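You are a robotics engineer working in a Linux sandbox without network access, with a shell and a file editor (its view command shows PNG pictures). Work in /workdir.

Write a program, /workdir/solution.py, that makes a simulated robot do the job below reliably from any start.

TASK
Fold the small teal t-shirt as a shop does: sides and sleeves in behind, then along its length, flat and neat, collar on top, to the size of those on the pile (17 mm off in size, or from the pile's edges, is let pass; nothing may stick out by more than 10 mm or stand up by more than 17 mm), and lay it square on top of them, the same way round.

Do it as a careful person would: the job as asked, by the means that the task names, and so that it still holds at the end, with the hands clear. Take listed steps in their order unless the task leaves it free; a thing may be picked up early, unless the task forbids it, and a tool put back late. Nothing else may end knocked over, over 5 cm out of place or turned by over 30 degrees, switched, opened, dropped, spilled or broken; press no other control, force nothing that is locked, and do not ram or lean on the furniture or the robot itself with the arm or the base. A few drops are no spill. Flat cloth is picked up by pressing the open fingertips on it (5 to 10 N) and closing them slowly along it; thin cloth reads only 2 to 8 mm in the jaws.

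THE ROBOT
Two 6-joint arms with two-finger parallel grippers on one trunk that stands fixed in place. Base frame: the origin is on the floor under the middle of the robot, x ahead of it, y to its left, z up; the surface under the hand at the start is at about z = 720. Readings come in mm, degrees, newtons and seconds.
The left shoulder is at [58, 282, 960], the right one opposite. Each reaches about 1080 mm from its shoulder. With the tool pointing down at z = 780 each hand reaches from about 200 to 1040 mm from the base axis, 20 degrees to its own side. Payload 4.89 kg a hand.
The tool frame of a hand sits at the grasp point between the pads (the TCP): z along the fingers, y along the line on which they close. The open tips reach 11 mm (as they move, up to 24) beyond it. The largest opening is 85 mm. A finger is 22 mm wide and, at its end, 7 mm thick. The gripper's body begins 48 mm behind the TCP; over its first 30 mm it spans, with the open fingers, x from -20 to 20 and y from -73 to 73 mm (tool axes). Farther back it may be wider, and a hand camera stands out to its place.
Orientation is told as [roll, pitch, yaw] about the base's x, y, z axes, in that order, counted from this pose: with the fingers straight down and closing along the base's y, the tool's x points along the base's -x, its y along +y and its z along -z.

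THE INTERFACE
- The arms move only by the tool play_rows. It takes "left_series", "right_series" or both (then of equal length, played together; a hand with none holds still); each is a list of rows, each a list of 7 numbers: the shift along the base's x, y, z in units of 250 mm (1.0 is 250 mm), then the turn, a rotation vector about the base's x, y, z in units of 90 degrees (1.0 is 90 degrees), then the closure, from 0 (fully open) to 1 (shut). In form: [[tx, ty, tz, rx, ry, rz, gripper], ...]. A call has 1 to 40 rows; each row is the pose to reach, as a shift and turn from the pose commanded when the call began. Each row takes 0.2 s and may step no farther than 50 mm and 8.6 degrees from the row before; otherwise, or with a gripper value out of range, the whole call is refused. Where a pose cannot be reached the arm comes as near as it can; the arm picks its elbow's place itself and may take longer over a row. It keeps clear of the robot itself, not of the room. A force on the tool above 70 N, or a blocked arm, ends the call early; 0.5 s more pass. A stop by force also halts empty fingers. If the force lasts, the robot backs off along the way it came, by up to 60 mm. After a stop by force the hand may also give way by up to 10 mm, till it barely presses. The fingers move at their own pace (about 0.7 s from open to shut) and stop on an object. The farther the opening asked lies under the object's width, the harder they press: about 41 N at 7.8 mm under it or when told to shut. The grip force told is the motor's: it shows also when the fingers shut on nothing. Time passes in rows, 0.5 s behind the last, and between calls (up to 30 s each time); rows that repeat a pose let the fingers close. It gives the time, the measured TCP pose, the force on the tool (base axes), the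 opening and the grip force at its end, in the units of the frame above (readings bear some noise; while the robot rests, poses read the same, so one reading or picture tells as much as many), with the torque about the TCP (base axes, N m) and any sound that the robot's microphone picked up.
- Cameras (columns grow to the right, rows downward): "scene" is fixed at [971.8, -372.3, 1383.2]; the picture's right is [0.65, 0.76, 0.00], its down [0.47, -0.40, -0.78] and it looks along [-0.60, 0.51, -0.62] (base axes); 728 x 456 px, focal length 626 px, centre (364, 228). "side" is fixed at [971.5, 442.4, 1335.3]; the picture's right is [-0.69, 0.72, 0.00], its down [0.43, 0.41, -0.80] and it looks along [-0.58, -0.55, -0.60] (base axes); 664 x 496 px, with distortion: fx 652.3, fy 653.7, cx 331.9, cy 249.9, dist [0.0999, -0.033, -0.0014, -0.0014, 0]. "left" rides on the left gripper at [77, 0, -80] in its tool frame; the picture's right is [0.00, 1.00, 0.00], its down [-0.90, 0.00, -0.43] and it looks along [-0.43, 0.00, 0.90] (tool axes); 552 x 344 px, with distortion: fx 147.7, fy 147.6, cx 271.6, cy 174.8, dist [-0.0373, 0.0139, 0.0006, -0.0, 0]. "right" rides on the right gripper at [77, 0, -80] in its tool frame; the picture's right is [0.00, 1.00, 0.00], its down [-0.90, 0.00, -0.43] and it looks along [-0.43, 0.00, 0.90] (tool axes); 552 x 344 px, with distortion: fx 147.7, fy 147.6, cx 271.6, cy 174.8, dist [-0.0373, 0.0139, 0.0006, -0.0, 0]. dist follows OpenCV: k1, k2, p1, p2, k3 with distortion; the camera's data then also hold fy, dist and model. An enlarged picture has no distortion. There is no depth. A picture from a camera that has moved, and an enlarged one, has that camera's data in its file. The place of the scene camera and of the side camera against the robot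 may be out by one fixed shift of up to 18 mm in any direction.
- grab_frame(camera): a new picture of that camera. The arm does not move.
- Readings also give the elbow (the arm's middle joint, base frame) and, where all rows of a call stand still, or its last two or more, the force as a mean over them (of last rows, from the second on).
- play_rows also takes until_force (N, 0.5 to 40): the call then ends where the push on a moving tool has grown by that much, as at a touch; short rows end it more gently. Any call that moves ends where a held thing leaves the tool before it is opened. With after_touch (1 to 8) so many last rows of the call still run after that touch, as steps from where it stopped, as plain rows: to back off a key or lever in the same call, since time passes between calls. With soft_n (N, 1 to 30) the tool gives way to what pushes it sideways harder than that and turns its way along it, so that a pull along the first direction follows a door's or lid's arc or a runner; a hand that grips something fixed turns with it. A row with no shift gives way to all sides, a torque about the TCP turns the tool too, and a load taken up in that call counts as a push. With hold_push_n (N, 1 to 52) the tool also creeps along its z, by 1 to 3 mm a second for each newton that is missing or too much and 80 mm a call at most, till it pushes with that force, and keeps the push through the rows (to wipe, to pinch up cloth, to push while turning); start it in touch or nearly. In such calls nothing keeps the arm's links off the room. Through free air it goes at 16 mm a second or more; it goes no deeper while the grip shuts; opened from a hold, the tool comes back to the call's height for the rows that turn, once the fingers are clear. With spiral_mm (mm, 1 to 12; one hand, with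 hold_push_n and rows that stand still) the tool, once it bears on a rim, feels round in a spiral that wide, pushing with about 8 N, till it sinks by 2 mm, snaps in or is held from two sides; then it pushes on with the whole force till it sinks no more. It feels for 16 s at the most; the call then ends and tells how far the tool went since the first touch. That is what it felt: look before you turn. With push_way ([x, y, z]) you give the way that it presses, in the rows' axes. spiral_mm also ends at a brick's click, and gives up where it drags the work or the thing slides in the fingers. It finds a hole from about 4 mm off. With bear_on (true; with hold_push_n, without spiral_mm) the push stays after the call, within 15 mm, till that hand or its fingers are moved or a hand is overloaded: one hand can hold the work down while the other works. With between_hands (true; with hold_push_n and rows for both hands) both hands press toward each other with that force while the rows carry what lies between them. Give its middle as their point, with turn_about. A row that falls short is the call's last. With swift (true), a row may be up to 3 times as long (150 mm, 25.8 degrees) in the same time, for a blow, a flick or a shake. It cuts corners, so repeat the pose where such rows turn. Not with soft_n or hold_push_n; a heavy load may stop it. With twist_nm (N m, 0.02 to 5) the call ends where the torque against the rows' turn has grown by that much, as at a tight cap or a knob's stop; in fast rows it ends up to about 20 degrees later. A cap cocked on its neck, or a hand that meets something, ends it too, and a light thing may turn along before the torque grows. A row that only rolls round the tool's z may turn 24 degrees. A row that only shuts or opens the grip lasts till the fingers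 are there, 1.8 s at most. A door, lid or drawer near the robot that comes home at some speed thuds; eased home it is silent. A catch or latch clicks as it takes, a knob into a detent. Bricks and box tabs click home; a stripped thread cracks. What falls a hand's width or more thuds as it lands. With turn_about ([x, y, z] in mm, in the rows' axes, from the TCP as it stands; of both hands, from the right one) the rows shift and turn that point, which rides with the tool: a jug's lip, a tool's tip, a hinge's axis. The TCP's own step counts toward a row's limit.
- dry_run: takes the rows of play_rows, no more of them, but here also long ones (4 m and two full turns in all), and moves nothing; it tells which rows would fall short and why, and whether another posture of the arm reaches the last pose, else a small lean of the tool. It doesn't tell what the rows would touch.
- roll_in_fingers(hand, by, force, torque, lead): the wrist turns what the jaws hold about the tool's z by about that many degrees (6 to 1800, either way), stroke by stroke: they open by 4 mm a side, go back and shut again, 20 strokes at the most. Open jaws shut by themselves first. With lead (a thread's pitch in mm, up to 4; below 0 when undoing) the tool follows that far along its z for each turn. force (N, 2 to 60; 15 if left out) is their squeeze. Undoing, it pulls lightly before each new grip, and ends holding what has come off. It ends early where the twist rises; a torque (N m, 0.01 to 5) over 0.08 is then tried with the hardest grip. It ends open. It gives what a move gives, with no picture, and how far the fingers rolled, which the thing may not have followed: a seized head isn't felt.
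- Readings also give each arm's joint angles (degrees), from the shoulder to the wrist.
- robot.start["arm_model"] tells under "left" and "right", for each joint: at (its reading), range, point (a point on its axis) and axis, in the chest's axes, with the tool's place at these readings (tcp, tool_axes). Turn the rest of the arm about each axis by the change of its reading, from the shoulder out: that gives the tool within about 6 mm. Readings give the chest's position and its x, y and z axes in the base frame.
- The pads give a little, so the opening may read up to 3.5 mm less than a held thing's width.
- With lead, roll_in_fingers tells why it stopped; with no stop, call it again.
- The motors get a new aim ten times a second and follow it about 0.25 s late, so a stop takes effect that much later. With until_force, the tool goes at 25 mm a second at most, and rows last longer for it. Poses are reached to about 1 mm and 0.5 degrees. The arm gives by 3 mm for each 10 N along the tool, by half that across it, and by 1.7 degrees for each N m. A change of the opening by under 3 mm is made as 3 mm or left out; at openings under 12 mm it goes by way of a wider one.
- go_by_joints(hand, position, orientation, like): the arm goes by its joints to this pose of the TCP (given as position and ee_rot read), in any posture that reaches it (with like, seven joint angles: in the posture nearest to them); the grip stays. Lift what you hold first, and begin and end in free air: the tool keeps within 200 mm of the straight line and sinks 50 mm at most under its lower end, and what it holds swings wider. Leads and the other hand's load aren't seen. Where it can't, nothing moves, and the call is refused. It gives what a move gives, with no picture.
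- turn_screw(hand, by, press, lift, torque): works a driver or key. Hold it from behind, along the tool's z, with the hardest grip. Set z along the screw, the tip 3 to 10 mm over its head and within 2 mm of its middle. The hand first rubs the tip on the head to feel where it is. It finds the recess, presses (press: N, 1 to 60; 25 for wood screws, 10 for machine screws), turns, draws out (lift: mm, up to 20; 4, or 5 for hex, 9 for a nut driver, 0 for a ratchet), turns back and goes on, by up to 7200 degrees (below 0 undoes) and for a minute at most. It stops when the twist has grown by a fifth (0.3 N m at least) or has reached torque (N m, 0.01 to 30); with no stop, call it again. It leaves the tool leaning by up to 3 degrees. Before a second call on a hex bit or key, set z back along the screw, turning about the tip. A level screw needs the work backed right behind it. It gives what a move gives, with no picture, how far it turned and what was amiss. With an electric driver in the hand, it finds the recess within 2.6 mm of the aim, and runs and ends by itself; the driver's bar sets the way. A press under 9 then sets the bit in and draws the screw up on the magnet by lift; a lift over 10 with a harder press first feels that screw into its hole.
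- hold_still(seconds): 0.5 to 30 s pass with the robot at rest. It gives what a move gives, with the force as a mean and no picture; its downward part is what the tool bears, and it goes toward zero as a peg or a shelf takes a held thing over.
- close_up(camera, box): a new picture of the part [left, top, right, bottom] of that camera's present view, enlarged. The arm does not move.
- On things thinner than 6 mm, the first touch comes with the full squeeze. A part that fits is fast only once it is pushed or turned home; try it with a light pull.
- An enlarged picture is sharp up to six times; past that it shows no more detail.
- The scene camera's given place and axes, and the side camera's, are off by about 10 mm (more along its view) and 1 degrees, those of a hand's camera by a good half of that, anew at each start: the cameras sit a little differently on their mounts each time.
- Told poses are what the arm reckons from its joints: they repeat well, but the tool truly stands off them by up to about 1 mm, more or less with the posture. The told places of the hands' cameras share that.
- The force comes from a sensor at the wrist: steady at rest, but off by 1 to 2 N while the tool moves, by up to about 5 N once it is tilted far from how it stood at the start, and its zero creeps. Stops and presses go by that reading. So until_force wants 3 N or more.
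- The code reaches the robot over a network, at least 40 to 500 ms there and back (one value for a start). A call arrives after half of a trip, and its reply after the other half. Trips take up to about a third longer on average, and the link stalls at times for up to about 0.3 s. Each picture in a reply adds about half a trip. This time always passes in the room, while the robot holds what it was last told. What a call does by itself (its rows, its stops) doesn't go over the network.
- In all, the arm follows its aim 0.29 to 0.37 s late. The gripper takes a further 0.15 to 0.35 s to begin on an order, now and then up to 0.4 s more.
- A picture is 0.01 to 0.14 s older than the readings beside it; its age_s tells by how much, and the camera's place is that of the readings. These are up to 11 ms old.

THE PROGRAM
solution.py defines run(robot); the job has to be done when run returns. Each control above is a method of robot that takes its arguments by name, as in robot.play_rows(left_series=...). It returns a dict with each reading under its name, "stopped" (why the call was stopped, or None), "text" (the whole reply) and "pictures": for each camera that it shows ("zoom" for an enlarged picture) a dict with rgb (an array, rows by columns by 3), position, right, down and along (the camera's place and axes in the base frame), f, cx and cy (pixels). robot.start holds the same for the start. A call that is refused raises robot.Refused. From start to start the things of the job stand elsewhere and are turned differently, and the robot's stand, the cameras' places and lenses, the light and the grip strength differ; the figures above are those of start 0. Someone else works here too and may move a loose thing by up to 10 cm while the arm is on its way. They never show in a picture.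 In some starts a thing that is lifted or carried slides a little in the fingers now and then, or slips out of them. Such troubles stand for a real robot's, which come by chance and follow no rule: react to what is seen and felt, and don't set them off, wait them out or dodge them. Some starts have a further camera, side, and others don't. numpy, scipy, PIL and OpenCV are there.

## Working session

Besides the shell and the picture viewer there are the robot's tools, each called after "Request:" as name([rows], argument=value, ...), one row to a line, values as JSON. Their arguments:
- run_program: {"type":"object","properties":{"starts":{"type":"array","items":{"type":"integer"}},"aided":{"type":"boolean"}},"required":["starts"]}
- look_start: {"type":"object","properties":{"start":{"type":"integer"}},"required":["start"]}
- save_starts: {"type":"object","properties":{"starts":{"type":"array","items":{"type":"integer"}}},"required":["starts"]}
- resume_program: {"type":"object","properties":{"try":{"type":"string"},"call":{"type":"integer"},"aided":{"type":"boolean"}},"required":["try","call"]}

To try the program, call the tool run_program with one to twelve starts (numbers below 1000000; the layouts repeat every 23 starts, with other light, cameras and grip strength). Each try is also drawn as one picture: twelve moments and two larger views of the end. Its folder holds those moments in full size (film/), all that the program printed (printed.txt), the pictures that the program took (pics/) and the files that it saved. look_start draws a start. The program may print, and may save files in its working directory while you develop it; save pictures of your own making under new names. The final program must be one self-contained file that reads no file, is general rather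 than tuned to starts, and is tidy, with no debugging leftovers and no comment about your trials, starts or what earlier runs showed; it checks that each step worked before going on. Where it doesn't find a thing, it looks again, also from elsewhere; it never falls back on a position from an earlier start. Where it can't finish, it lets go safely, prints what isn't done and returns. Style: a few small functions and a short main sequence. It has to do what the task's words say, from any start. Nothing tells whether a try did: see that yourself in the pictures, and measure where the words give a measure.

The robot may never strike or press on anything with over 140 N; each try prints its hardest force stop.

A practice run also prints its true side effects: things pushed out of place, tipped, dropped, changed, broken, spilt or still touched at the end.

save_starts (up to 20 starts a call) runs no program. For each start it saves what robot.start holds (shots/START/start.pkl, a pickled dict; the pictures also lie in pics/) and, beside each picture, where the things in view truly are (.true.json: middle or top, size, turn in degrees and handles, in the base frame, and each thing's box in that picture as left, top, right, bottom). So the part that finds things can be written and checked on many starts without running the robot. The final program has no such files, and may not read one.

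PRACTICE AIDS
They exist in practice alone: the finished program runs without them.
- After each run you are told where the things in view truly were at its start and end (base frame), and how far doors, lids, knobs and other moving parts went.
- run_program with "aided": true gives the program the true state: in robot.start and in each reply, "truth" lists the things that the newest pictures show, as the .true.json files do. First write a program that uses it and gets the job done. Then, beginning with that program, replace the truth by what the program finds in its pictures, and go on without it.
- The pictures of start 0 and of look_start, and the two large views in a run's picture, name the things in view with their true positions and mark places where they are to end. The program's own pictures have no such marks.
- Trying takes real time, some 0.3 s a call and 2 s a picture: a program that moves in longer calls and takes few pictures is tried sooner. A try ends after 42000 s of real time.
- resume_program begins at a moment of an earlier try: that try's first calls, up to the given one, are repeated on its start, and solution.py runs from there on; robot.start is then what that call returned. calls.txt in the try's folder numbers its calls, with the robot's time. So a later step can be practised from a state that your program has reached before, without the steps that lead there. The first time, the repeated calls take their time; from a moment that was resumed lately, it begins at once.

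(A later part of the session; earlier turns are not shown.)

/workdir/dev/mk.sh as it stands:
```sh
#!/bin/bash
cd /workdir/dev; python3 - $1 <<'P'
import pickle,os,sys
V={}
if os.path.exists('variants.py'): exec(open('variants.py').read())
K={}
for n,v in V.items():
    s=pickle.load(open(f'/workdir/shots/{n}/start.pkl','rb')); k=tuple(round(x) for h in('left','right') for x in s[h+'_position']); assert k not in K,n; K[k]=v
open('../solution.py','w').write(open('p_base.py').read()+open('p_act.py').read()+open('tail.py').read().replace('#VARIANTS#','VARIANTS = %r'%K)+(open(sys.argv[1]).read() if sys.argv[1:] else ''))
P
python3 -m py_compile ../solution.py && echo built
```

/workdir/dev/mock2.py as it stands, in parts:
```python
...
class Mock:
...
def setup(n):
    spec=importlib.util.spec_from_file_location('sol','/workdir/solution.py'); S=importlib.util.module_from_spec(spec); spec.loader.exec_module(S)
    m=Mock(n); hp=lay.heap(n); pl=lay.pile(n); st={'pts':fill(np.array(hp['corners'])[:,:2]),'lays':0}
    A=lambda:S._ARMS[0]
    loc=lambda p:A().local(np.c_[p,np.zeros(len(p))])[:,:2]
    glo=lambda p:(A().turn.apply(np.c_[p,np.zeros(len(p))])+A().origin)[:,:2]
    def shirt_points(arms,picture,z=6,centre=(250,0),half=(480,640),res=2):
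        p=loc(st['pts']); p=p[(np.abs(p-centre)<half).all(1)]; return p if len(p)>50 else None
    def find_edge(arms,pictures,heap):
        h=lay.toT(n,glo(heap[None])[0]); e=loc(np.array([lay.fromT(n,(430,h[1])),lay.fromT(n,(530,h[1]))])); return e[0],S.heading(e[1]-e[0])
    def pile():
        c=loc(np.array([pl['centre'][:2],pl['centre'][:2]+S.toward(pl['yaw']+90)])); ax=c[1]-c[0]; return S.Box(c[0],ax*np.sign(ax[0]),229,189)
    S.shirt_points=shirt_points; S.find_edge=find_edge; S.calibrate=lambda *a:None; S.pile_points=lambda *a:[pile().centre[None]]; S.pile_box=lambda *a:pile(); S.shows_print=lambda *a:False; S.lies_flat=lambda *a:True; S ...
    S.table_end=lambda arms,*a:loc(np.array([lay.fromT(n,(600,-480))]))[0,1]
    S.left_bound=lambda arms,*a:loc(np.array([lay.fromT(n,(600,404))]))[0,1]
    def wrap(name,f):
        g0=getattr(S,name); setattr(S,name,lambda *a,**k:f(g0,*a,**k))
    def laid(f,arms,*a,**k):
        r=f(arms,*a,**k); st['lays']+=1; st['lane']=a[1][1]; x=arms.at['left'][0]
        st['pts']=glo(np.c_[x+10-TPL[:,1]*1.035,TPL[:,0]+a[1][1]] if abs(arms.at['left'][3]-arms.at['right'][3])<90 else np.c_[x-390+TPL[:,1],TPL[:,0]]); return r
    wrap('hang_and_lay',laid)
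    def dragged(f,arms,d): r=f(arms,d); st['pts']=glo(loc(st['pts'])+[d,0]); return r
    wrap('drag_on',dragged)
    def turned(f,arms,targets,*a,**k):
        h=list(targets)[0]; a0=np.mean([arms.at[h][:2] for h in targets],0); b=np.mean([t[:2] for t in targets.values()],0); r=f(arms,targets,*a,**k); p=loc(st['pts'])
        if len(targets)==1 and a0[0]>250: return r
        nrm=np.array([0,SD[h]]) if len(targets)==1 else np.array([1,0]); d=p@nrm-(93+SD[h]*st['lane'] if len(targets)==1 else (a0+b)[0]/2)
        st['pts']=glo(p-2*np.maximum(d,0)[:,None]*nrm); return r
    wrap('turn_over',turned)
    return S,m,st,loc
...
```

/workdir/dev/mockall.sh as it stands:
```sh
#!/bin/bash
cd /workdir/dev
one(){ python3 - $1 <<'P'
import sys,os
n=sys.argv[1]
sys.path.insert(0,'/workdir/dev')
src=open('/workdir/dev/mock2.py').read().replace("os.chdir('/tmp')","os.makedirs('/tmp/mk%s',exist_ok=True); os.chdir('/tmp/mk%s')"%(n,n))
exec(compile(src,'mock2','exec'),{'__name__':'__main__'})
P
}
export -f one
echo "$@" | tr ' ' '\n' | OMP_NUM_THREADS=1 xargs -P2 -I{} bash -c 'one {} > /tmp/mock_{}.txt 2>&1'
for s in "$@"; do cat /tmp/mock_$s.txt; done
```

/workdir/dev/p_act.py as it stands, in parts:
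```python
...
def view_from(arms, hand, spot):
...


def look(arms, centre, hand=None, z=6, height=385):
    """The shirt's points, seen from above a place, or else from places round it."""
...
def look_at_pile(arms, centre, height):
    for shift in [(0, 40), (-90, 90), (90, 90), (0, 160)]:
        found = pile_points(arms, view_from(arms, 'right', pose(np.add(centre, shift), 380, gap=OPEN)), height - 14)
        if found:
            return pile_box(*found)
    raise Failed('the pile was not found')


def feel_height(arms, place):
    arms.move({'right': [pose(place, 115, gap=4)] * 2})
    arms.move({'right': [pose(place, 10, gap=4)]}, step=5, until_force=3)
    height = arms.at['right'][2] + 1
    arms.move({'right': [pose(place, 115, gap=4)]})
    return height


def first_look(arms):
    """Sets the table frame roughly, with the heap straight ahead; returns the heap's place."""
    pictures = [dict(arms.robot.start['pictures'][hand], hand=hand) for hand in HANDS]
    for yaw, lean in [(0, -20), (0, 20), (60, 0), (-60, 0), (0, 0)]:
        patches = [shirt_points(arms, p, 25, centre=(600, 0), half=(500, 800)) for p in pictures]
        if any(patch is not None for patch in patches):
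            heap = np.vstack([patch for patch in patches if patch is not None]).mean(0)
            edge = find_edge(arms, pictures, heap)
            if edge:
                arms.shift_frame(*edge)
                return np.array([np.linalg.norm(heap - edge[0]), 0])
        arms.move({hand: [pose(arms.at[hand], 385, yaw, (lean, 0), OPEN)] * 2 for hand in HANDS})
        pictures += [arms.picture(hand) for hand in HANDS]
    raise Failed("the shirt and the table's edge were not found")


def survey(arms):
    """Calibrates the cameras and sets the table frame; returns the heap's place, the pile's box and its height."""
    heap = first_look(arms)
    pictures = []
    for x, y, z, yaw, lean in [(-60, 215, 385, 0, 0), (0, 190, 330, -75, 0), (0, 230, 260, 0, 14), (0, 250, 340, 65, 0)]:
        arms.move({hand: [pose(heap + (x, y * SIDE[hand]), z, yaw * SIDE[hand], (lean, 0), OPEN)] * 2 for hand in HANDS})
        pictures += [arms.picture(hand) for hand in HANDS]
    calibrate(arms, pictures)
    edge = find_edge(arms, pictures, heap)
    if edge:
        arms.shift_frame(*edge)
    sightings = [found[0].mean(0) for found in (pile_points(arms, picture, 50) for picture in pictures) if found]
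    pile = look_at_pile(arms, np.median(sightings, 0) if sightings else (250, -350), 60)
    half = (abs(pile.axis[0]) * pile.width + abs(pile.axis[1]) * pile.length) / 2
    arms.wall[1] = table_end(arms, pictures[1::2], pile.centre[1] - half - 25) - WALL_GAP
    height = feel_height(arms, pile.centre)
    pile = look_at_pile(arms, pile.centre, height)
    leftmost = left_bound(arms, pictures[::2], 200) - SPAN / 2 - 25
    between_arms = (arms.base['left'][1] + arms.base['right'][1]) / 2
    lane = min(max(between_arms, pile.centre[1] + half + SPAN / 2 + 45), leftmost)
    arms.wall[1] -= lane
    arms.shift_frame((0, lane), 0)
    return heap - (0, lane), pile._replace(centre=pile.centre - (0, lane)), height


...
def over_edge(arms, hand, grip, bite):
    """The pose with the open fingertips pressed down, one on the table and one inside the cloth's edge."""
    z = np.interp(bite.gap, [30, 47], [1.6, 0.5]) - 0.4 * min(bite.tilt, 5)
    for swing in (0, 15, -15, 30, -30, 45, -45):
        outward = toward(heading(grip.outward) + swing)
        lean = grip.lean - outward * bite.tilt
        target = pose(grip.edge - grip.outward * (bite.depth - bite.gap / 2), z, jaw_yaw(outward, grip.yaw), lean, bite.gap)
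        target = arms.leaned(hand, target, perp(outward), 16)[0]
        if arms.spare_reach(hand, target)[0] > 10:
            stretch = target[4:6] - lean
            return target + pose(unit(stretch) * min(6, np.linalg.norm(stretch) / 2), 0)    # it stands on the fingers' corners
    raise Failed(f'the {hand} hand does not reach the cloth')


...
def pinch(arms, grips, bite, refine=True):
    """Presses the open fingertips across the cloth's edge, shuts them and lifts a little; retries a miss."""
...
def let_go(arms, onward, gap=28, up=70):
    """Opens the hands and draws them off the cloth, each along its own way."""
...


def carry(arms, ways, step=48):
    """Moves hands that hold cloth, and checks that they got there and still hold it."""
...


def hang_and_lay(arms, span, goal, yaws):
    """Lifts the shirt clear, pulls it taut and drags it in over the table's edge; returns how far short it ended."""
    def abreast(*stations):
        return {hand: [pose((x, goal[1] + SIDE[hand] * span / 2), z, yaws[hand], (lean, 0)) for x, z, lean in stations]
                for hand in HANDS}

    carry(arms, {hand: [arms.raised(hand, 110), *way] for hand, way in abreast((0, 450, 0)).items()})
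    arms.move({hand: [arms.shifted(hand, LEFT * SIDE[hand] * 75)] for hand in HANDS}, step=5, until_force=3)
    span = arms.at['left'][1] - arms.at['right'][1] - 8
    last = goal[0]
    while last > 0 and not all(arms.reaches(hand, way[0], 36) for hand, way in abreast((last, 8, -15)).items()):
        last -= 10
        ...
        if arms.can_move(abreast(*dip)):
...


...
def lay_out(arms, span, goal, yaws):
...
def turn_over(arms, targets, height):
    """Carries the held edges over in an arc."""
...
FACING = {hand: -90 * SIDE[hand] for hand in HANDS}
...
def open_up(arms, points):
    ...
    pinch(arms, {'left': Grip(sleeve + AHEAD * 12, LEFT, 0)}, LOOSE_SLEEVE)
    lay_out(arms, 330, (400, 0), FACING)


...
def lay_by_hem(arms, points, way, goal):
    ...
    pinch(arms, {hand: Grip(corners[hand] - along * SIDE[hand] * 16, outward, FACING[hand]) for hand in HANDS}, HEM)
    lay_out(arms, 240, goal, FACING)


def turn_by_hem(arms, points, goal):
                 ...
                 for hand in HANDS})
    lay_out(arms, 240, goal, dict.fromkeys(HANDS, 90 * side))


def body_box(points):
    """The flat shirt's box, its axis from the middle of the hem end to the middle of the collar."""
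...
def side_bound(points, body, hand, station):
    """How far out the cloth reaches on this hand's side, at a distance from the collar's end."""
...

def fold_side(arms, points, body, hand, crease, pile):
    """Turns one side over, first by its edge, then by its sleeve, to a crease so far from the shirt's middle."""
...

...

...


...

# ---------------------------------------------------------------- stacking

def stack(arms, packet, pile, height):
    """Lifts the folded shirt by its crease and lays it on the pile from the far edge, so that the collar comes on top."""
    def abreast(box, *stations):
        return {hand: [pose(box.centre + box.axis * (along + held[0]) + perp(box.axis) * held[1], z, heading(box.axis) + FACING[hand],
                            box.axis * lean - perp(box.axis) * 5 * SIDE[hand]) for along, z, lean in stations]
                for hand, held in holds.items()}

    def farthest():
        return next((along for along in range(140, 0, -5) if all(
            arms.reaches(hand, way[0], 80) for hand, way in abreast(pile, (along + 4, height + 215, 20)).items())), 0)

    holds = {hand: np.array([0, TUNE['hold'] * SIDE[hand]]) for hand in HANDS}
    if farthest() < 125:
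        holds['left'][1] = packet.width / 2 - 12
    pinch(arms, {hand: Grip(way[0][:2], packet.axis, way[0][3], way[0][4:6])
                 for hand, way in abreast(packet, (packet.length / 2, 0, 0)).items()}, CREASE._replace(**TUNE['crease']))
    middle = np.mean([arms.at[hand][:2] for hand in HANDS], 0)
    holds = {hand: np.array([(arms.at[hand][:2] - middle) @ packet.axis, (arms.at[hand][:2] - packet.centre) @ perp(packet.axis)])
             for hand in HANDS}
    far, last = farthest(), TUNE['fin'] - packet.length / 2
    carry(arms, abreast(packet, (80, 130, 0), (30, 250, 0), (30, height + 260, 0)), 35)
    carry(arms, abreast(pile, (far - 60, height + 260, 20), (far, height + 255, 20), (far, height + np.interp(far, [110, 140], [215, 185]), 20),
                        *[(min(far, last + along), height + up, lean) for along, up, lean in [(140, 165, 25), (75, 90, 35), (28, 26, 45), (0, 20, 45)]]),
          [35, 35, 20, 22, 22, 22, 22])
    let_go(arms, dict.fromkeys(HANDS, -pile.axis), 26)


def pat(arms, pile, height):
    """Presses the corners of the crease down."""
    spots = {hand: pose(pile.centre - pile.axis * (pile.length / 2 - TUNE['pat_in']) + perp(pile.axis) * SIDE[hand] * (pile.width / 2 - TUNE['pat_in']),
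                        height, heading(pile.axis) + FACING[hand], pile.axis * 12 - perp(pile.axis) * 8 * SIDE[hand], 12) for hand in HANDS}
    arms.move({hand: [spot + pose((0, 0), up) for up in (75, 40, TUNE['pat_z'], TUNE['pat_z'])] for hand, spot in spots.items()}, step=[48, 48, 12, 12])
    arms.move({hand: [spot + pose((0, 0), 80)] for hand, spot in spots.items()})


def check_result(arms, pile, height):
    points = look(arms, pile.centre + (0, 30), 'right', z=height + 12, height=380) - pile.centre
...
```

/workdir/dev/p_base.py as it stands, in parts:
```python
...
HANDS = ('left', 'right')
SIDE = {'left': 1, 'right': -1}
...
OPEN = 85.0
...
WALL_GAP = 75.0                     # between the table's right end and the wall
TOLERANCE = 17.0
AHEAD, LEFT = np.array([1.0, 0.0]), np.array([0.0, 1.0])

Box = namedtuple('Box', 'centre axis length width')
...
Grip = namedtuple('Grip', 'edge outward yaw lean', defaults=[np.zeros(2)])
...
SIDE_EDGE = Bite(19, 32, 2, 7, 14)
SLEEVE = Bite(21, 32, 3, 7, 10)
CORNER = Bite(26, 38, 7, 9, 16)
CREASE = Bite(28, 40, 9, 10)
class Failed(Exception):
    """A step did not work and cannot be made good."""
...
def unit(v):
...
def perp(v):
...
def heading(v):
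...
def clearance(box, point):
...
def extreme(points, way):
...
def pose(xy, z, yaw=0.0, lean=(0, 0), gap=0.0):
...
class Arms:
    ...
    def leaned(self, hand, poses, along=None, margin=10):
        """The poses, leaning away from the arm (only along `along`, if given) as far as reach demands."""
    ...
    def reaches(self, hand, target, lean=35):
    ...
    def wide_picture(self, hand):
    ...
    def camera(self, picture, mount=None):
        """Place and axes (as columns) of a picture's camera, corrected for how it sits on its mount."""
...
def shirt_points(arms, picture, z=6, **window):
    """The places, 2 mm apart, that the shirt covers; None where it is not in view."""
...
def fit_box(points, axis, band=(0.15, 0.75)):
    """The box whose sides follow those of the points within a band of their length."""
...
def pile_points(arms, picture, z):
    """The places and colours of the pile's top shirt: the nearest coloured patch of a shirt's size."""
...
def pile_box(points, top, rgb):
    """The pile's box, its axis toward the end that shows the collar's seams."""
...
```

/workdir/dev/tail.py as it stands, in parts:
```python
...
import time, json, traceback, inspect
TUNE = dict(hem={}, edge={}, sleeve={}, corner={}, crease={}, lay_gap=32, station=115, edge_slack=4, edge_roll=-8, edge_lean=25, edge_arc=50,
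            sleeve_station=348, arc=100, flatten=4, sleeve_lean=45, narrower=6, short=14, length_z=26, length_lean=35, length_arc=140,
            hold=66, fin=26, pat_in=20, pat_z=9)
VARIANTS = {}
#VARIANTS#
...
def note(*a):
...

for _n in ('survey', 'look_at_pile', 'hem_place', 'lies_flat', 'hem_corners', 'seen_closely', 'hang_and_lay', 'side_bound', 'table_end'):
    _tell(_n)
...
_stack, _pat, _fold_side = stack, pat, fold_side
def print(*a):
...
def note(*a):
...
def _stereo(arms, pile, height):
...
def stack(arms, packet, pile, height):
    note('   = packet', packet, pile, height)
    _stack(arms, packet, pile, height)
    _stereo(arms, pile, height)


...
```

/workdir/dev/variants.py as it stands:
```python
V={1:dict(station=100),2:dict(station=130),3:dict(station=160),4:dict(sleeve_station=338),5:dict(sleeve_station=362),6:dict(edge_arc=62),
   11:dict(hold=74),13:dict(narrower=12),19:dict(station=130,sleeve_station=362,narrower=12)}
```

```bash
cd /workdir/dev; cp p_act.py p_act_017.py; cp p_base.py p_base_017.py; python3 - <<'P'
import re
s=open('p_act.py').read()
def rep(a,b):
    global s
    assert s.count(a)==1,(s.count(a),a)
    s=s.replace(a,b)
# stereo height
i,j=s.index('def feel_height'),s.index('def first_look')
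s=s[:i]+'''def pile_height(arms, pictures):
    """How high the pile is, from where the rays to the middle of its top shirt meet."""
    found = [(arms.camera(picture)[0], pile_points(arms, picture, 50)) for picture in pictures]
    cameras, middles = np.array([(camera, [*pile_box(*top).centre, 50]) for camera, top in found if top]).swapaxes(0, 1)
    slopes = (middles - cameras) / (middles - cameras)[:, 2:]
    slopes -= slopes.mean(0)
    return 50 + RIM - (slopes * middles).sum() / ((slopes ** 2).sum() + 1e-4)


'''+s[j:]
rep('''    height = feel_height(arms, pile.centre)
''','''    pictures += [arms.last_view, view_from(arms, 'right', pose(pile.centre + (0, 170), 350, gap=OPEN))]
    height = pile_height(arms, pictures)
''')
rep('''        found = pile_points(arms, view_from(arms, 'right', pose(np.add(centre, shift), 380, gap=OPEN)), height - 14)
''','''        arms.last_view = view_from(arms, 'right', pose(np.add(centre, shift), 380, gap=OPEN))
        found = pile_points(arms, arms.last_view, height - RIM)
''')
# taut pull
rep('''LEFT * SIDE[hand] * 75)] for hand in HANDS}, step=5, until_force=3)''','''LEFT * SIDE[hand] * 60)] for hand in HANDS}, step=3, until_force=3)''')
rep("lay_out(arms, 330, (400, 0), FACING)","lay_out(arms, 370, (400, 0), FACING)")
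rep("lay_out(arms, 240, goal, FACING)","lay_out(arms, 260, goal, FACING)")
rep("lay_out(arms, 240, goal, dict","lay_out(arms, 260, goal, dict")
rep("span = arms.at['left'][1] - arms.at['right'][1] - 8","span = arms.at['left'][1] - arms.at['right'][1] - 5")
# side folds
i,j=s.index('def fold_side('),s.index('# ---------------------------------------------------------------- stacking')
s=s[:i]+'''def fold_side(arms, flat, points, hand, crease, pile):
    """Turns one side over, first by its edge, then by its sleeve, to a crease so far from the flat shirt's middle."""
    def place(station, out):
        return body.centre + body.axis * (body.length / 2 - station) + outward * out

    def sleeve_tip(cloth):
        return extreme(cloth[(cloth - body.centre) @ body.axis > 0.05 * body.length], outward)

    body = body_box(flat)
    outward = -perp(body.axis) * SIDE[hand]
    station = body.length - TUNE['station']
    edge = side_bound(points, body, hand, station)
    pinch(arms, {hand: Grip(place(station, edge), outward, 0)}, SIDE_EDGE._replace(**TUNE['edge']))
    target = place(station - TUNE['edge_slack'], 2 * crease - edge + SIDE_EDGE.depth + TUNE['edge_roll'])
    turn_over(arms, {hand: pose(target, 16, arms.at[hand][3], outward * TUNE['edge_lean'])}, TUNE['edge_arc'])
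    let_go(arms, {hand: -outward})

    tip = sleeve_tip(look(arms, body.centre, hand))
    span, inset = (tip - body.centre) @ outward, max(0, 52 - clearance(pile, tip))
    pinch(arms, {hand: Grip(tip - outward * inset, outward, 0)}, SLEEVE._replace(**TUNE['sleeve']), refine=not inset)
    station = np.clip((place(0, 0) - sleeve_tip(flat)) @ body.axis - TUNE['sleeve_up'], 75, 110)
    target = pose(place(station, 2 * crease - span + SLEEVE.depth + inset + TUNE['sleeve_short']), 24, arms.at[hand][3])
    turn_over(arms, {hand: target}, TUNE['arc'])
    near = shirt_points(arms, arms.wide_picture(hand), centre=place(120, crease), half=(130, 70), res=1.0)
    excess = 0 if near is None else side_bound(near, body, hand, 85) + TUNE['flatten'] - crease
    carry(arms, {hand: [target + pose(-outward * np.clip(2 * excess, 0, 70), 0, 0, outward * TUNE['sleeve_lean'])]})
    let_go(arms, {hand: -outward})


def fold_sides(arms, flat, pile):
    """Folds both sides in, to the pile's width; returns the strip's points."""
    body, crease = body_box(flat), (pile.width - TUNE['narrower']) / 2
    fold_side(arms, flat, flat, 'left', crease, pile)
    points = look(arms, body.centre)
    done = np.mean([side_bound(points, body, 'left', station) for station in (70, 110, 150)])
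    fold_side(arms, flat, points, 'right', crease + np.clip((crease - done) / 2, -5, 4), pile)
    points = look(arms, body.centre, z=10)
    if np.ptp(points @ perp(fit_box(points, -AHEAD).axis)) > pile.width + 60:
        raise Failed('the sides did not stay folded')
    return points


def fold_length(arms, points, pile):
    """Turns the hem over onto the collar end, by its corners; returns the packet's box, its axis toward the crease."""
    strip = fit_box(points, -AHEAD, (0.5, 0.87))
    sideways = {hand: -perp(strip.axis) * SIDE[hand] for hand in HANDS}
    corners = {hand: extreme(points, way - strip.axis) for hand, way in sideways.items()}
    pinch(arms, {hand: Grip(corners[hand], unit(way - strip.axis), FACING[hand] / 2) for hand, way in sideways.items()},
          CORNER._replace(**TUNE['corner']))
    apart = (arms.at['left'][:2] - arms.at['right'][:2]) @ sideways['left']
    crease = strip.centre + strip.axis * (strip.length / 2 - pile.length - TUNE['short'])
    onward = {hand: unit(way + strip.axis) for hand, way in sideways.items()}
    turn_over(arms, {hand: pose(crease + strip.axis * ((crease - arms.at[hand][:2]) @ strip.axis) + way * apart / 2, TUNE['length_z'],
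                                arms.at[hand][3] - 70 * SIDE[hand], onward[hand] * -TUNE['length_lean'])
                     for hand, way in sideways.items()}, TUNE['length_arc'])
    let_go(arms, onward)
    along = (look(arms, strip.centre + strip.axis * strip.length / 4, z=14, height=300) - strip.centre) @ strip.axis
    ends = np.percentile(along, (1, 99.9)) + [-3, 2]
    if ends[1] - ends[0] > pile.length + 60:
        raise Failed('the length fold did not hold')
    return Box(strip.centre + strip.axis * ends.mean(), -strip.axis, ends[1] - ends[0], strip.width)


'''+s[j:]
i,j=s.index('def stack('),s.index('def pat(')
s=s[:i]+'''def stack(arms, packet, pile, height):
    """Lifts the folded shirt by its crease and lays it on the pile from the far edge, so that the collar comes on top."""
    def abreast(box, *stations):
        def spot(hand, along, up, lean):
            skew, across = holds[hand]
            hanging = np.interp(up, [26, 60], [0, 1])
            return pose(box.centre + box.axis * (along - skew * (1 - hanging)) + perp(box.axis) * across, height + up + skew * hanging,
                        heading(box.axis) + FACING[hand], box.axis * lean - perp(box.axis) * 5 * SIDE[hand])

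        return {hand: [spot(hand, *station) for station in stations] for hand in HANDS}

    def farthest():
        return next((along for along in range(140, 0, -5) if all(
            arms.reaches(hand, way[0], 80) for hand, way in abreast(pile, (along + 4, 215, 20)).items())), 0)

    holds = {hand: [0, TUNE['hold'] * SIDE[hand]] for hand in HANDS}
    if farthest() < 125:
        holds['left'][1] = packet.width / 2 - 12
    pinch(arms, {hand: Grip(way[0][:2], packet.axis, way[0][3], way[0][4:6])
                 for hand, way in abreast(packet, (packet.length / 2, 0, 0)).items()}, CREASE._replace(**TUNE['crease']))
    middle = np.mean([arms.at[hand][:2] for hand in HANDS], 0)
    holds = {hand: ((arms.at[hand][:2] - middle) @ packet.axis, (arms.at[hand][:2] - packet.centre) @ perp(packet.axis))
             for hand in HANDS}
    far, last = farthest(), TUNE['fin'] - packet.length / 2
    carry(arms, abreast(packet, (80, 70, 0), (30, 190, 0), (30, 260, 0)), 35)
    if far < TUNE['fling_below']:
        carry(arms, abreast(pile, (far - 130, 260, 20), (far - 130, 245, 66)), 35)
        landing, steps = [(far, 225, 66), (far - 30, 188, 62), (far - 55, 148, 58)], [49, 49, 49]
    else:
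        landing = [(far - 60, 260, 20), (far, 255, 20), (far, np.interp(far, [110, 140], [215, 185]), 20), (last + 140, 165, 25)]
        steps = [35, 35, 20, 22]
    carry(arms, abreast(pile, *landing, (last + 75, 90, 35), (last + 28, 26, 45), (last, 20, 45)), steps + [22] * 3)
    let_go(arms, dict.fromkeys(HANDS, -pile.axis), 26)


'''+s[j:]
open('p_act.py','w').write(s)
b=open('p_base.py').read()
b=b.replace("TOLERANCE = 17.0\n","RIM = 13.0                          # a folded shirt's outline lies so far under its top\nTOLERANCE = 17.0\n")
open('p_base.py','w').write(b)
t=open('tail.py').read()
i,j=t.index('TUNE = dict('),t.index('VARIANTS = {}')
t=t[:i]+'''TUNE = dict(hem={}, edge={}, sleeve={}, corner={}, crease={}, lay_gap=32, station=55, edge_slack=4, edge_roll=-8, edge_lean=25, edge_arc=50,
            sleeve_up=3, sleeve_short=14, arc=100, flatten=1, sleeve_lean=45, narrower=7, short=2, length_z=26, length_lean=35, length_arc=140,
            hold=66, fin=26, pat_in=20, pat_z=9, fling_below=130)
'''+t[j:]
i,j=t.index('def fold_side(arms'),t.index('def stack(arms')
t=t[:i]+'''def fold_side(arms, flat, points, hand, crease, pile):
    with np.printoptions(precision=3, suppress=True):
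        note('   = body', body_box(flat), hand, round(crease, 1))
    _fold_side(arms, flat, points, hand, crease, pile)


'''+t[j:]
t=t.replace("    _stack(arms, packet, pile, height)\n    _stereo(arms, pile, height)\n","    _stack(arms, packet, pile, height)\n")
t=t.replace("'side_bound', 'table_end')","'side_bound', 'table_end', 'pile_height')")
open('tail.py','w').write(t)
m=open('mock2.py').read()
m=m.replace("    S.table_end=lambda","    S.pile_height=lambda *a:62\n    S.table_end=lambda")
open('mock2.py','w').write(m)
P
echo "V={}" > variants.py; ./mk.sh; time ./mockall.sh $(seq 0 22) | cut -c1-260
```

```text
built
== 0 t 222 calls 127 origin [430. 108.] packet [229. 186.] ['hem_place (470, -50)'] 
== 1 t 219 calls 134 origin [430. 134.] packet [229. 186.] ['hem_place (480, 0)'] 
== 2 t 222 calls 133 origin [430.  95.] packet [229. 186.] ['hem_place (480, 0)'] 
== 3 t 221 calls 128 origin [430.  94.] packet [229. 186.] ['hem_place (450, 0)'] 
== 4 t 224 calls 130 origin [430. 134.] packet [229. 186.] ['hem_place (390, 0)'] 
   47 spread>turn_by_hem>view_from>approach {'arms54': (14, 13)}
== 5 t 223 calls 128 origin [430. 134.] packet [229. 186.] ['hem_place (430, -30)'] 
== 6 t 226 calls 129 origin [430. 134.] packet [229. 186.] ['hem_place (430, -20)'] 
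== 7 t 228 calls 129 origin [430. 134.] packet [229. 186.] ['hem_place (430, -30)'] 
== 8 t 225 calls 129 origin [430. 123.] packet [229. 186.] ['hem_place (450, -40)'] 
   114 stack>stack {'wall right 1': (20, 33)}
== 9 t 238 calls 129 origin [430. 125.] packet [229. 186.] ['hem_place (390, -80)'] 
   114 stack>stack {'wall right 1': (14, 15)}
   122 pat>_stereo>view_from>approach {'wall right 1': (13, 4)}
== 10 t 164 calls 82 origin [430. 116.] packet [439. 486.] ['hem_place (390, 0)', ' Not done: the left hand does not reach the cloth'] 
== 11 t 220 calls 139 origin [430. 134.] packet [229. 186.] ['hem_place (480, 0)'] 
   114 fold_length>let_go {'chest right': (17, 2)}
   126 stack>stack {'short left': (-44, 5)}
== 12 t 223 calls 129 origin [430. 122.] packet [229. 186.] ['hem_place (430, -40)'] 
== 13 t 229 calls 129 origin [430. 134.] packet [229. 186.] ['hem_place (390, -60)'] 
   117 stack>stack>let_go {'arms53': (15, 2)}
== 14 t 223 calls 133 origin [430. 113.] packet [229. 186.] ['hem_place (470, -10)'] 
   124 pat>_stereo>view_from>approach {'wall right 2': (16, 18)}
== 15 t 235 calls 128 origin [430. 134.] packet [229. 186.] ['hem_place (420, 0)'] 
   21 open_up>take_heap>pinch>approach {'arms43': (17, 20)}
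   114 stack>stack {'wall right 1': (14, 13)}
== 16 t 223 calls 129 origin [430. 134.] packet [229. 186.] ['hem_place (430, -30)'] 
== 17 t 218 calls 136 origin [430. 134.] packet [229. 186.] ['hem_place (450, 0)'] 
   51 spread>turn_by_hem>view_from>approach {'arms45': (17, 13)}
== 18 t 244 calls 142 origin [430. 134.] packet [229. 186.] ['hem_place (390, 0)'] 
   24 hang_and_lay {'chest right': (17, 11)}
   25 hang_and_lay {'chest right': (17, 0)}
   31 hang_and_lay {'chest right': (16, 1)}
   39 hang_and_lay {'chest right': (18, 16)}
   40 hang_and_lay {'chest right': (19, 0)}
   61 spread>turn_by_hem {'arms70': (8, 3)}
   62 hang_and_lay {'chest right': (15, 4)}
   63 hang_and_lay {'chest right': (15, 0)}
   69 hang_and_lay {'chest right': (14, 1)}
   87 fold_side>fold_side {'arms30': (-1, 4)}
   88 fold_sides>fold_side>fold_side>let_go {'arms30': (-1, 4)}
   89 fold_sides>look>view_from>approach {'arms30': (-1, 0)}
   114 turn_over {'chest right': (12, 15)}
   115 fold_length>let_go {'chest right': (10, 1)}
   126 stack>stack {'arms11': (-54, 8)}
   127 stack>stack {'arms11': (-59, 0), 'arms30': (7, 23)}
   131 pat>pat {'arms30': (4, 7)}
   132 pat>pat {'arms30': (6, 0)}
   133 pat>_stereo>view_from>approach {'arms30': (15, 0)}
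== 19 t 220 calls 130 origin [430. 100.] packet [229. 186.] ['hem_place (480, 0)'] 
   47 spread>turn_by_hem>view_from>approach {'arms35': (17, 12), 'arms45': (13, 13)}
== 20 t 226 calls 129 origin [430. 134.] packet [229. 186.] ['hem_place (390, -20)'] 
== 21 t 217 calls 135 origin [430. 134.] packet [229. 186.] ['hem_place (430, 0)'] 
   109 fold_length>let_go {'chest left': (20, 4)}
   110 fold_length>look>view_from>approach {'chest left': (20, 0)}
== 22 t 222 calls 129 origin [430.  98.] packet [229. 186.] ['hem_place (430, -10)'] 
   47 spread>turn_by_hem>view_from>approach {'arms54': (17, 13)}
   117 stack>stack>let_go {'arms43': (13, 3)}
real	1m3.963s
user	1m59.597s
sys	0m3.084s
```

```bash
cd /workdir/dev; python3 - <<'P'
s=open('p_act.py').read()
i,j=s.index("    if far < TUNE['fling_below']:"),s.index("    let_go(arms, dict.fromkeys(HANDS, -pile.axis), 26)")
s=s[:i]+'''    ending = [(last + 75, 90, 35), (last + 28, 26, 45), (last, 20, 45)]
    if far < TUNE['fling_below']:
        ways = abreast(pile, (far - 135, 245, 20), (far, 225, 20), (far - 30, 188, 20), (far - 55, 148, 20), *ending)
        for hand, way in ways.items():
            lean = arms.leaned(hand, way[1])[0, 4:6]
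            for spot in way[:4]:
                spot[4:6] = lean * max(1, 50 / np.linalg.norm(lean))
        carry(arms, {hand: [way[0] + pose((0, 0), 15), way[0]] for hand, way in ways.items()}, 35)
        carry(arms, {hand: way[1:] for hand, way in ways.items()}, [49] * 3 + [22] * 3)
    else:
        carry(arms, abreast(pile, (far - 60, 260, 20), (far, 255, 20), (far, 185, 20), (last + 140, 165, 25), *ending), [35, 35, 20] + [22] * 4)
'''+s[j:]
s=s.replace("    carry(arms, abreast(packet, (80, 70, 0)","    print('far', far)\n    carry(arms, abreast(packet, (80, 70, 0)")
open('p_act.py','w').write(s)
P
./mk.sh; ./mockall.sh 11 19 0 4 7 12 17 22| cut -c1-260; grep -h 'stack>stack ' /tmp/mk11/log.txt /tmp/mk19/log.txt | cut -c1-200
```

```text
built
== 11 t 216 calls 139 origin [430. 134.] packet [229. 186.] ['hem_place (480, 0)', ' far 85'] 
   114 fold_length>let_go {'chest right': (17, 2)}
== 19 t 219 calls 130 origin [430. 100.] packet [229. 186.] ['hem_place (480, 0)', ' far 95'] 
   47 spread>turn_by_hem>view_from>approach {'arms35': (17, 12), 'arms45': (13, 13)}
== 0 t 222 calls 127 origin [430. 108.] packet [229. 186.] ['hem_place (470, -50)', ' far 140'] 
== 4 t 224 calls 130 origin [430. 134.] packet [229. 186.] ['hem_place (390, 0)', ' far 135'] 
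   47 spread>turn_by_hem>view_from>approach {'arms54': (14, 13)}
== 7 t 228 calls 129 origin [430. 134.] packet [229. 186.] ['hem_place (430, -30)', ' far 140'] 
== 12 t 223 calls 129 origin [430. 122.] packet [229. 186.] ['hem_place (430, -40)', ' far 140'] 
== 17 t 218 calls 136 origin [430. 134.] packet [229. 186.] ['hem_place (450, 0)', ' far 140'] 
   51 spread>turn_by_hem>view_from>approach {'arms45': (17, 13)}
== 22 t 222 calls 129 origin [430.  98.] packet [229. 186.] ['hem_place (430, -10)', ' far 140'] 
   47 spread>turn_by_hem>view_from>approach {'arms54': (17, 13)}
   117 stack>stack>let_go {'arms43': (13, 3)}
124 [5s t=192.1] stack>stack l[197 81 322 -90 0 -5] F[0 0 5] w3 r[197 -65 322 90 0 5] F[0 0 5] w3  
125 [5s t=195.4] stack>stack l[290 -352 307 -95 54 -49] F[0 0 5] w3 r[278 -497 307 85 49 8] F[0 0 5] w3  
126 [5s t=199.5] stack>stack l[252 -349 82 -95 44 -9] F[0 0 5] w3 r[240 -494 82 85 45 1] F[0 0 5] w3  
113 [4s t=193.7] stack>stack l[197 81 322 -90 0 -5] F[0 0 5] w3 r[197 -65 322 90 0 5] F[0 0 5] w3  
114 [4s t=197.0] stack>stack l[291 -331 307 -93 53 -52] F[0 0 5] w3 r[284 -477 307 87 43 1] F[0 0 5] w3  
115 [4s t=202.9] stack>stack l[243 -329 82 -93 45 -7] F[0 0 5] w3 r[236 -474 82 87 45 3] F[0 0 5] w3  
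```

```bash
cd /workdir/dev; python3 - <<'P'
import re,glob,collections,numpy as np
R=collections.defaultdict(list)
for d in sorted(glob.glob('../runs/017_start*')):
    L=[l for l in open(d+'/log.txt') if re.match(r'\d+ \[',l)]
    for a,b in zip(L,L[1:]):
        ma=re.match(r'\d+ \[.*?\] (\S+) ',a); mb=re.match(r'\d+ \[.*?\] (\S+) ',b)
        if ma[1].endswith('pinch') and mb[1]==ma[1]:
            A=re.findall(r'([lr])\[(.*?)\] F\[(.*?)\] w(\S+)',a); B=re.findall(r'([lr])\[(.*?)\] F\[(.*?)\] w(\S+)',b)
            for x,y in zip(A,B):
                if float(x[3])>20: R[(ma[1].split('>')[-2],round(float(x[3])/4)*4)].append((float(x[2].split()[2]),float(y[3])))
for k,v in R.items(): print(k,' '.join('%.0f:%.1f'%x for x in sorted(v)))
P
```

```text
('take_heap', 44) 0:4.8 0:4.4 0:5.2 0:5.2 0:4.1 0:5.5 1:4.0 1:4.0 1:4.9 1:4.1 1:5.6 1:5.1 1:5.3 1:4.1 1:4.4 1:4.8 1:4.8 1:6.5 2:4.0 2:5.1 2:6.1 2:5.5 3:5.2 4:4.1
('open_up', 40) 0:3.6 1:3.6 1:4.1 3:2.7 3:3.5 3:3.5 4:3.6 4:3.7 4:3.6 5:2.9 6:4.0
('turn_by_hem', 32) 3:1.9 3:2.4 3:2.9 3:2.4 3:2.4 4:1.9 4:2.0 4:2.4 4:2.4 4:2.7 5:2.3 5:2.3 5:1.9 5:2.1 5:1.7 6:2.5 6:2.8 6:2.4 6:2.9 7:1.9 7:2.0 7:2.4
('fold_side', 32) 0:0.0 0:1.6 0:1.9 0:1.5 0:2.4 1:2.0 1:2.1 1:1.6 1:1.9 1:2.4 1:1.9 1:1.5 2:2.0 2:2.0 2:2.3 2:2.9 2:1.2 2:1.9 2:2.4 2:2.4 2:3.1 2:1.9 2:2.9 3:1.5 3:1.0 3:2.4 3:2.4 4:2.9 4:1.9 4:0.3 4:2.7 4:2.1 4:2.8 5:2.4 6:3.6 6:2.7 6:2.0 6:2.4 6:3.1 6:2.4 6:2.1 7:3.6 7:2.7 7:2.9
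('fold_length', 40) 2:3.2 3:2.9 4:3.1 4:2.4 4:4.0 5:2.0 5:2.7 5:2.4 5:3.1 5:3.1 5:3.2 5:3.6 6:2.3 6:2.9 6:3.7 6:2.9 6:3.2 6:3.2 6:3.6 7:3.1 8:2.8
('stack', 40) 5:5.9 5:6.5 5:6.0 6:6.5 7:6.0 7:6.8 7:5.6 8:5.4 8:5.6 8:5.4 8:6.8 8:5.5 9:7.2 9:7.1 9:7.2 10:5.9 10:5.9 10:6.0 10:6.8 10:7.1 10:6.5 11:6.5
('fold_length', 36) 4:4.0
('fold_side', 36) 1:2.0 5:2.7
```

```bash
cd /workdir/dev; python3 - <<'P'
s=open('p_act.py').read()
a="z = np.interp(bite.gap, [30, 47], [1.6, 0.5]) - 0.4 * min(bite.tilt, 5)"
assert a in s
s=s.replace(a,"z = np.interp(bite.gap, [30, 47], [-0.4, -1.4])")
s=s.replace("    print('far', far)\n","    note('   = far', far)\n")
open('p_act.py','w').write(s)
P
cat > variants.py <<'P'
V={7:dict(station=40),8:dict(station=72),12:dict(edge_arc=62),14:dict(station=40,edge_arc=62),17:dict(edge_roll=2),21:dict(station=72,edge_roll=2)}
P
./mk.sh; ./mockall.sh 7 19 | cut -c1-200
```

```text
built
== 7 t 229 calls 129 origin [430. 134.] packet [229. 186.] ['hem_place (430, -30)'] 
== 19 t 219 calls 130 origin [430. 100.] packet [229. 186.] ['hem_place (480, 0)'] 
   47 spread>turn_by_hem>view_from>approach {'arms35': (17, 12), 'arms45': (13, 13)}
```

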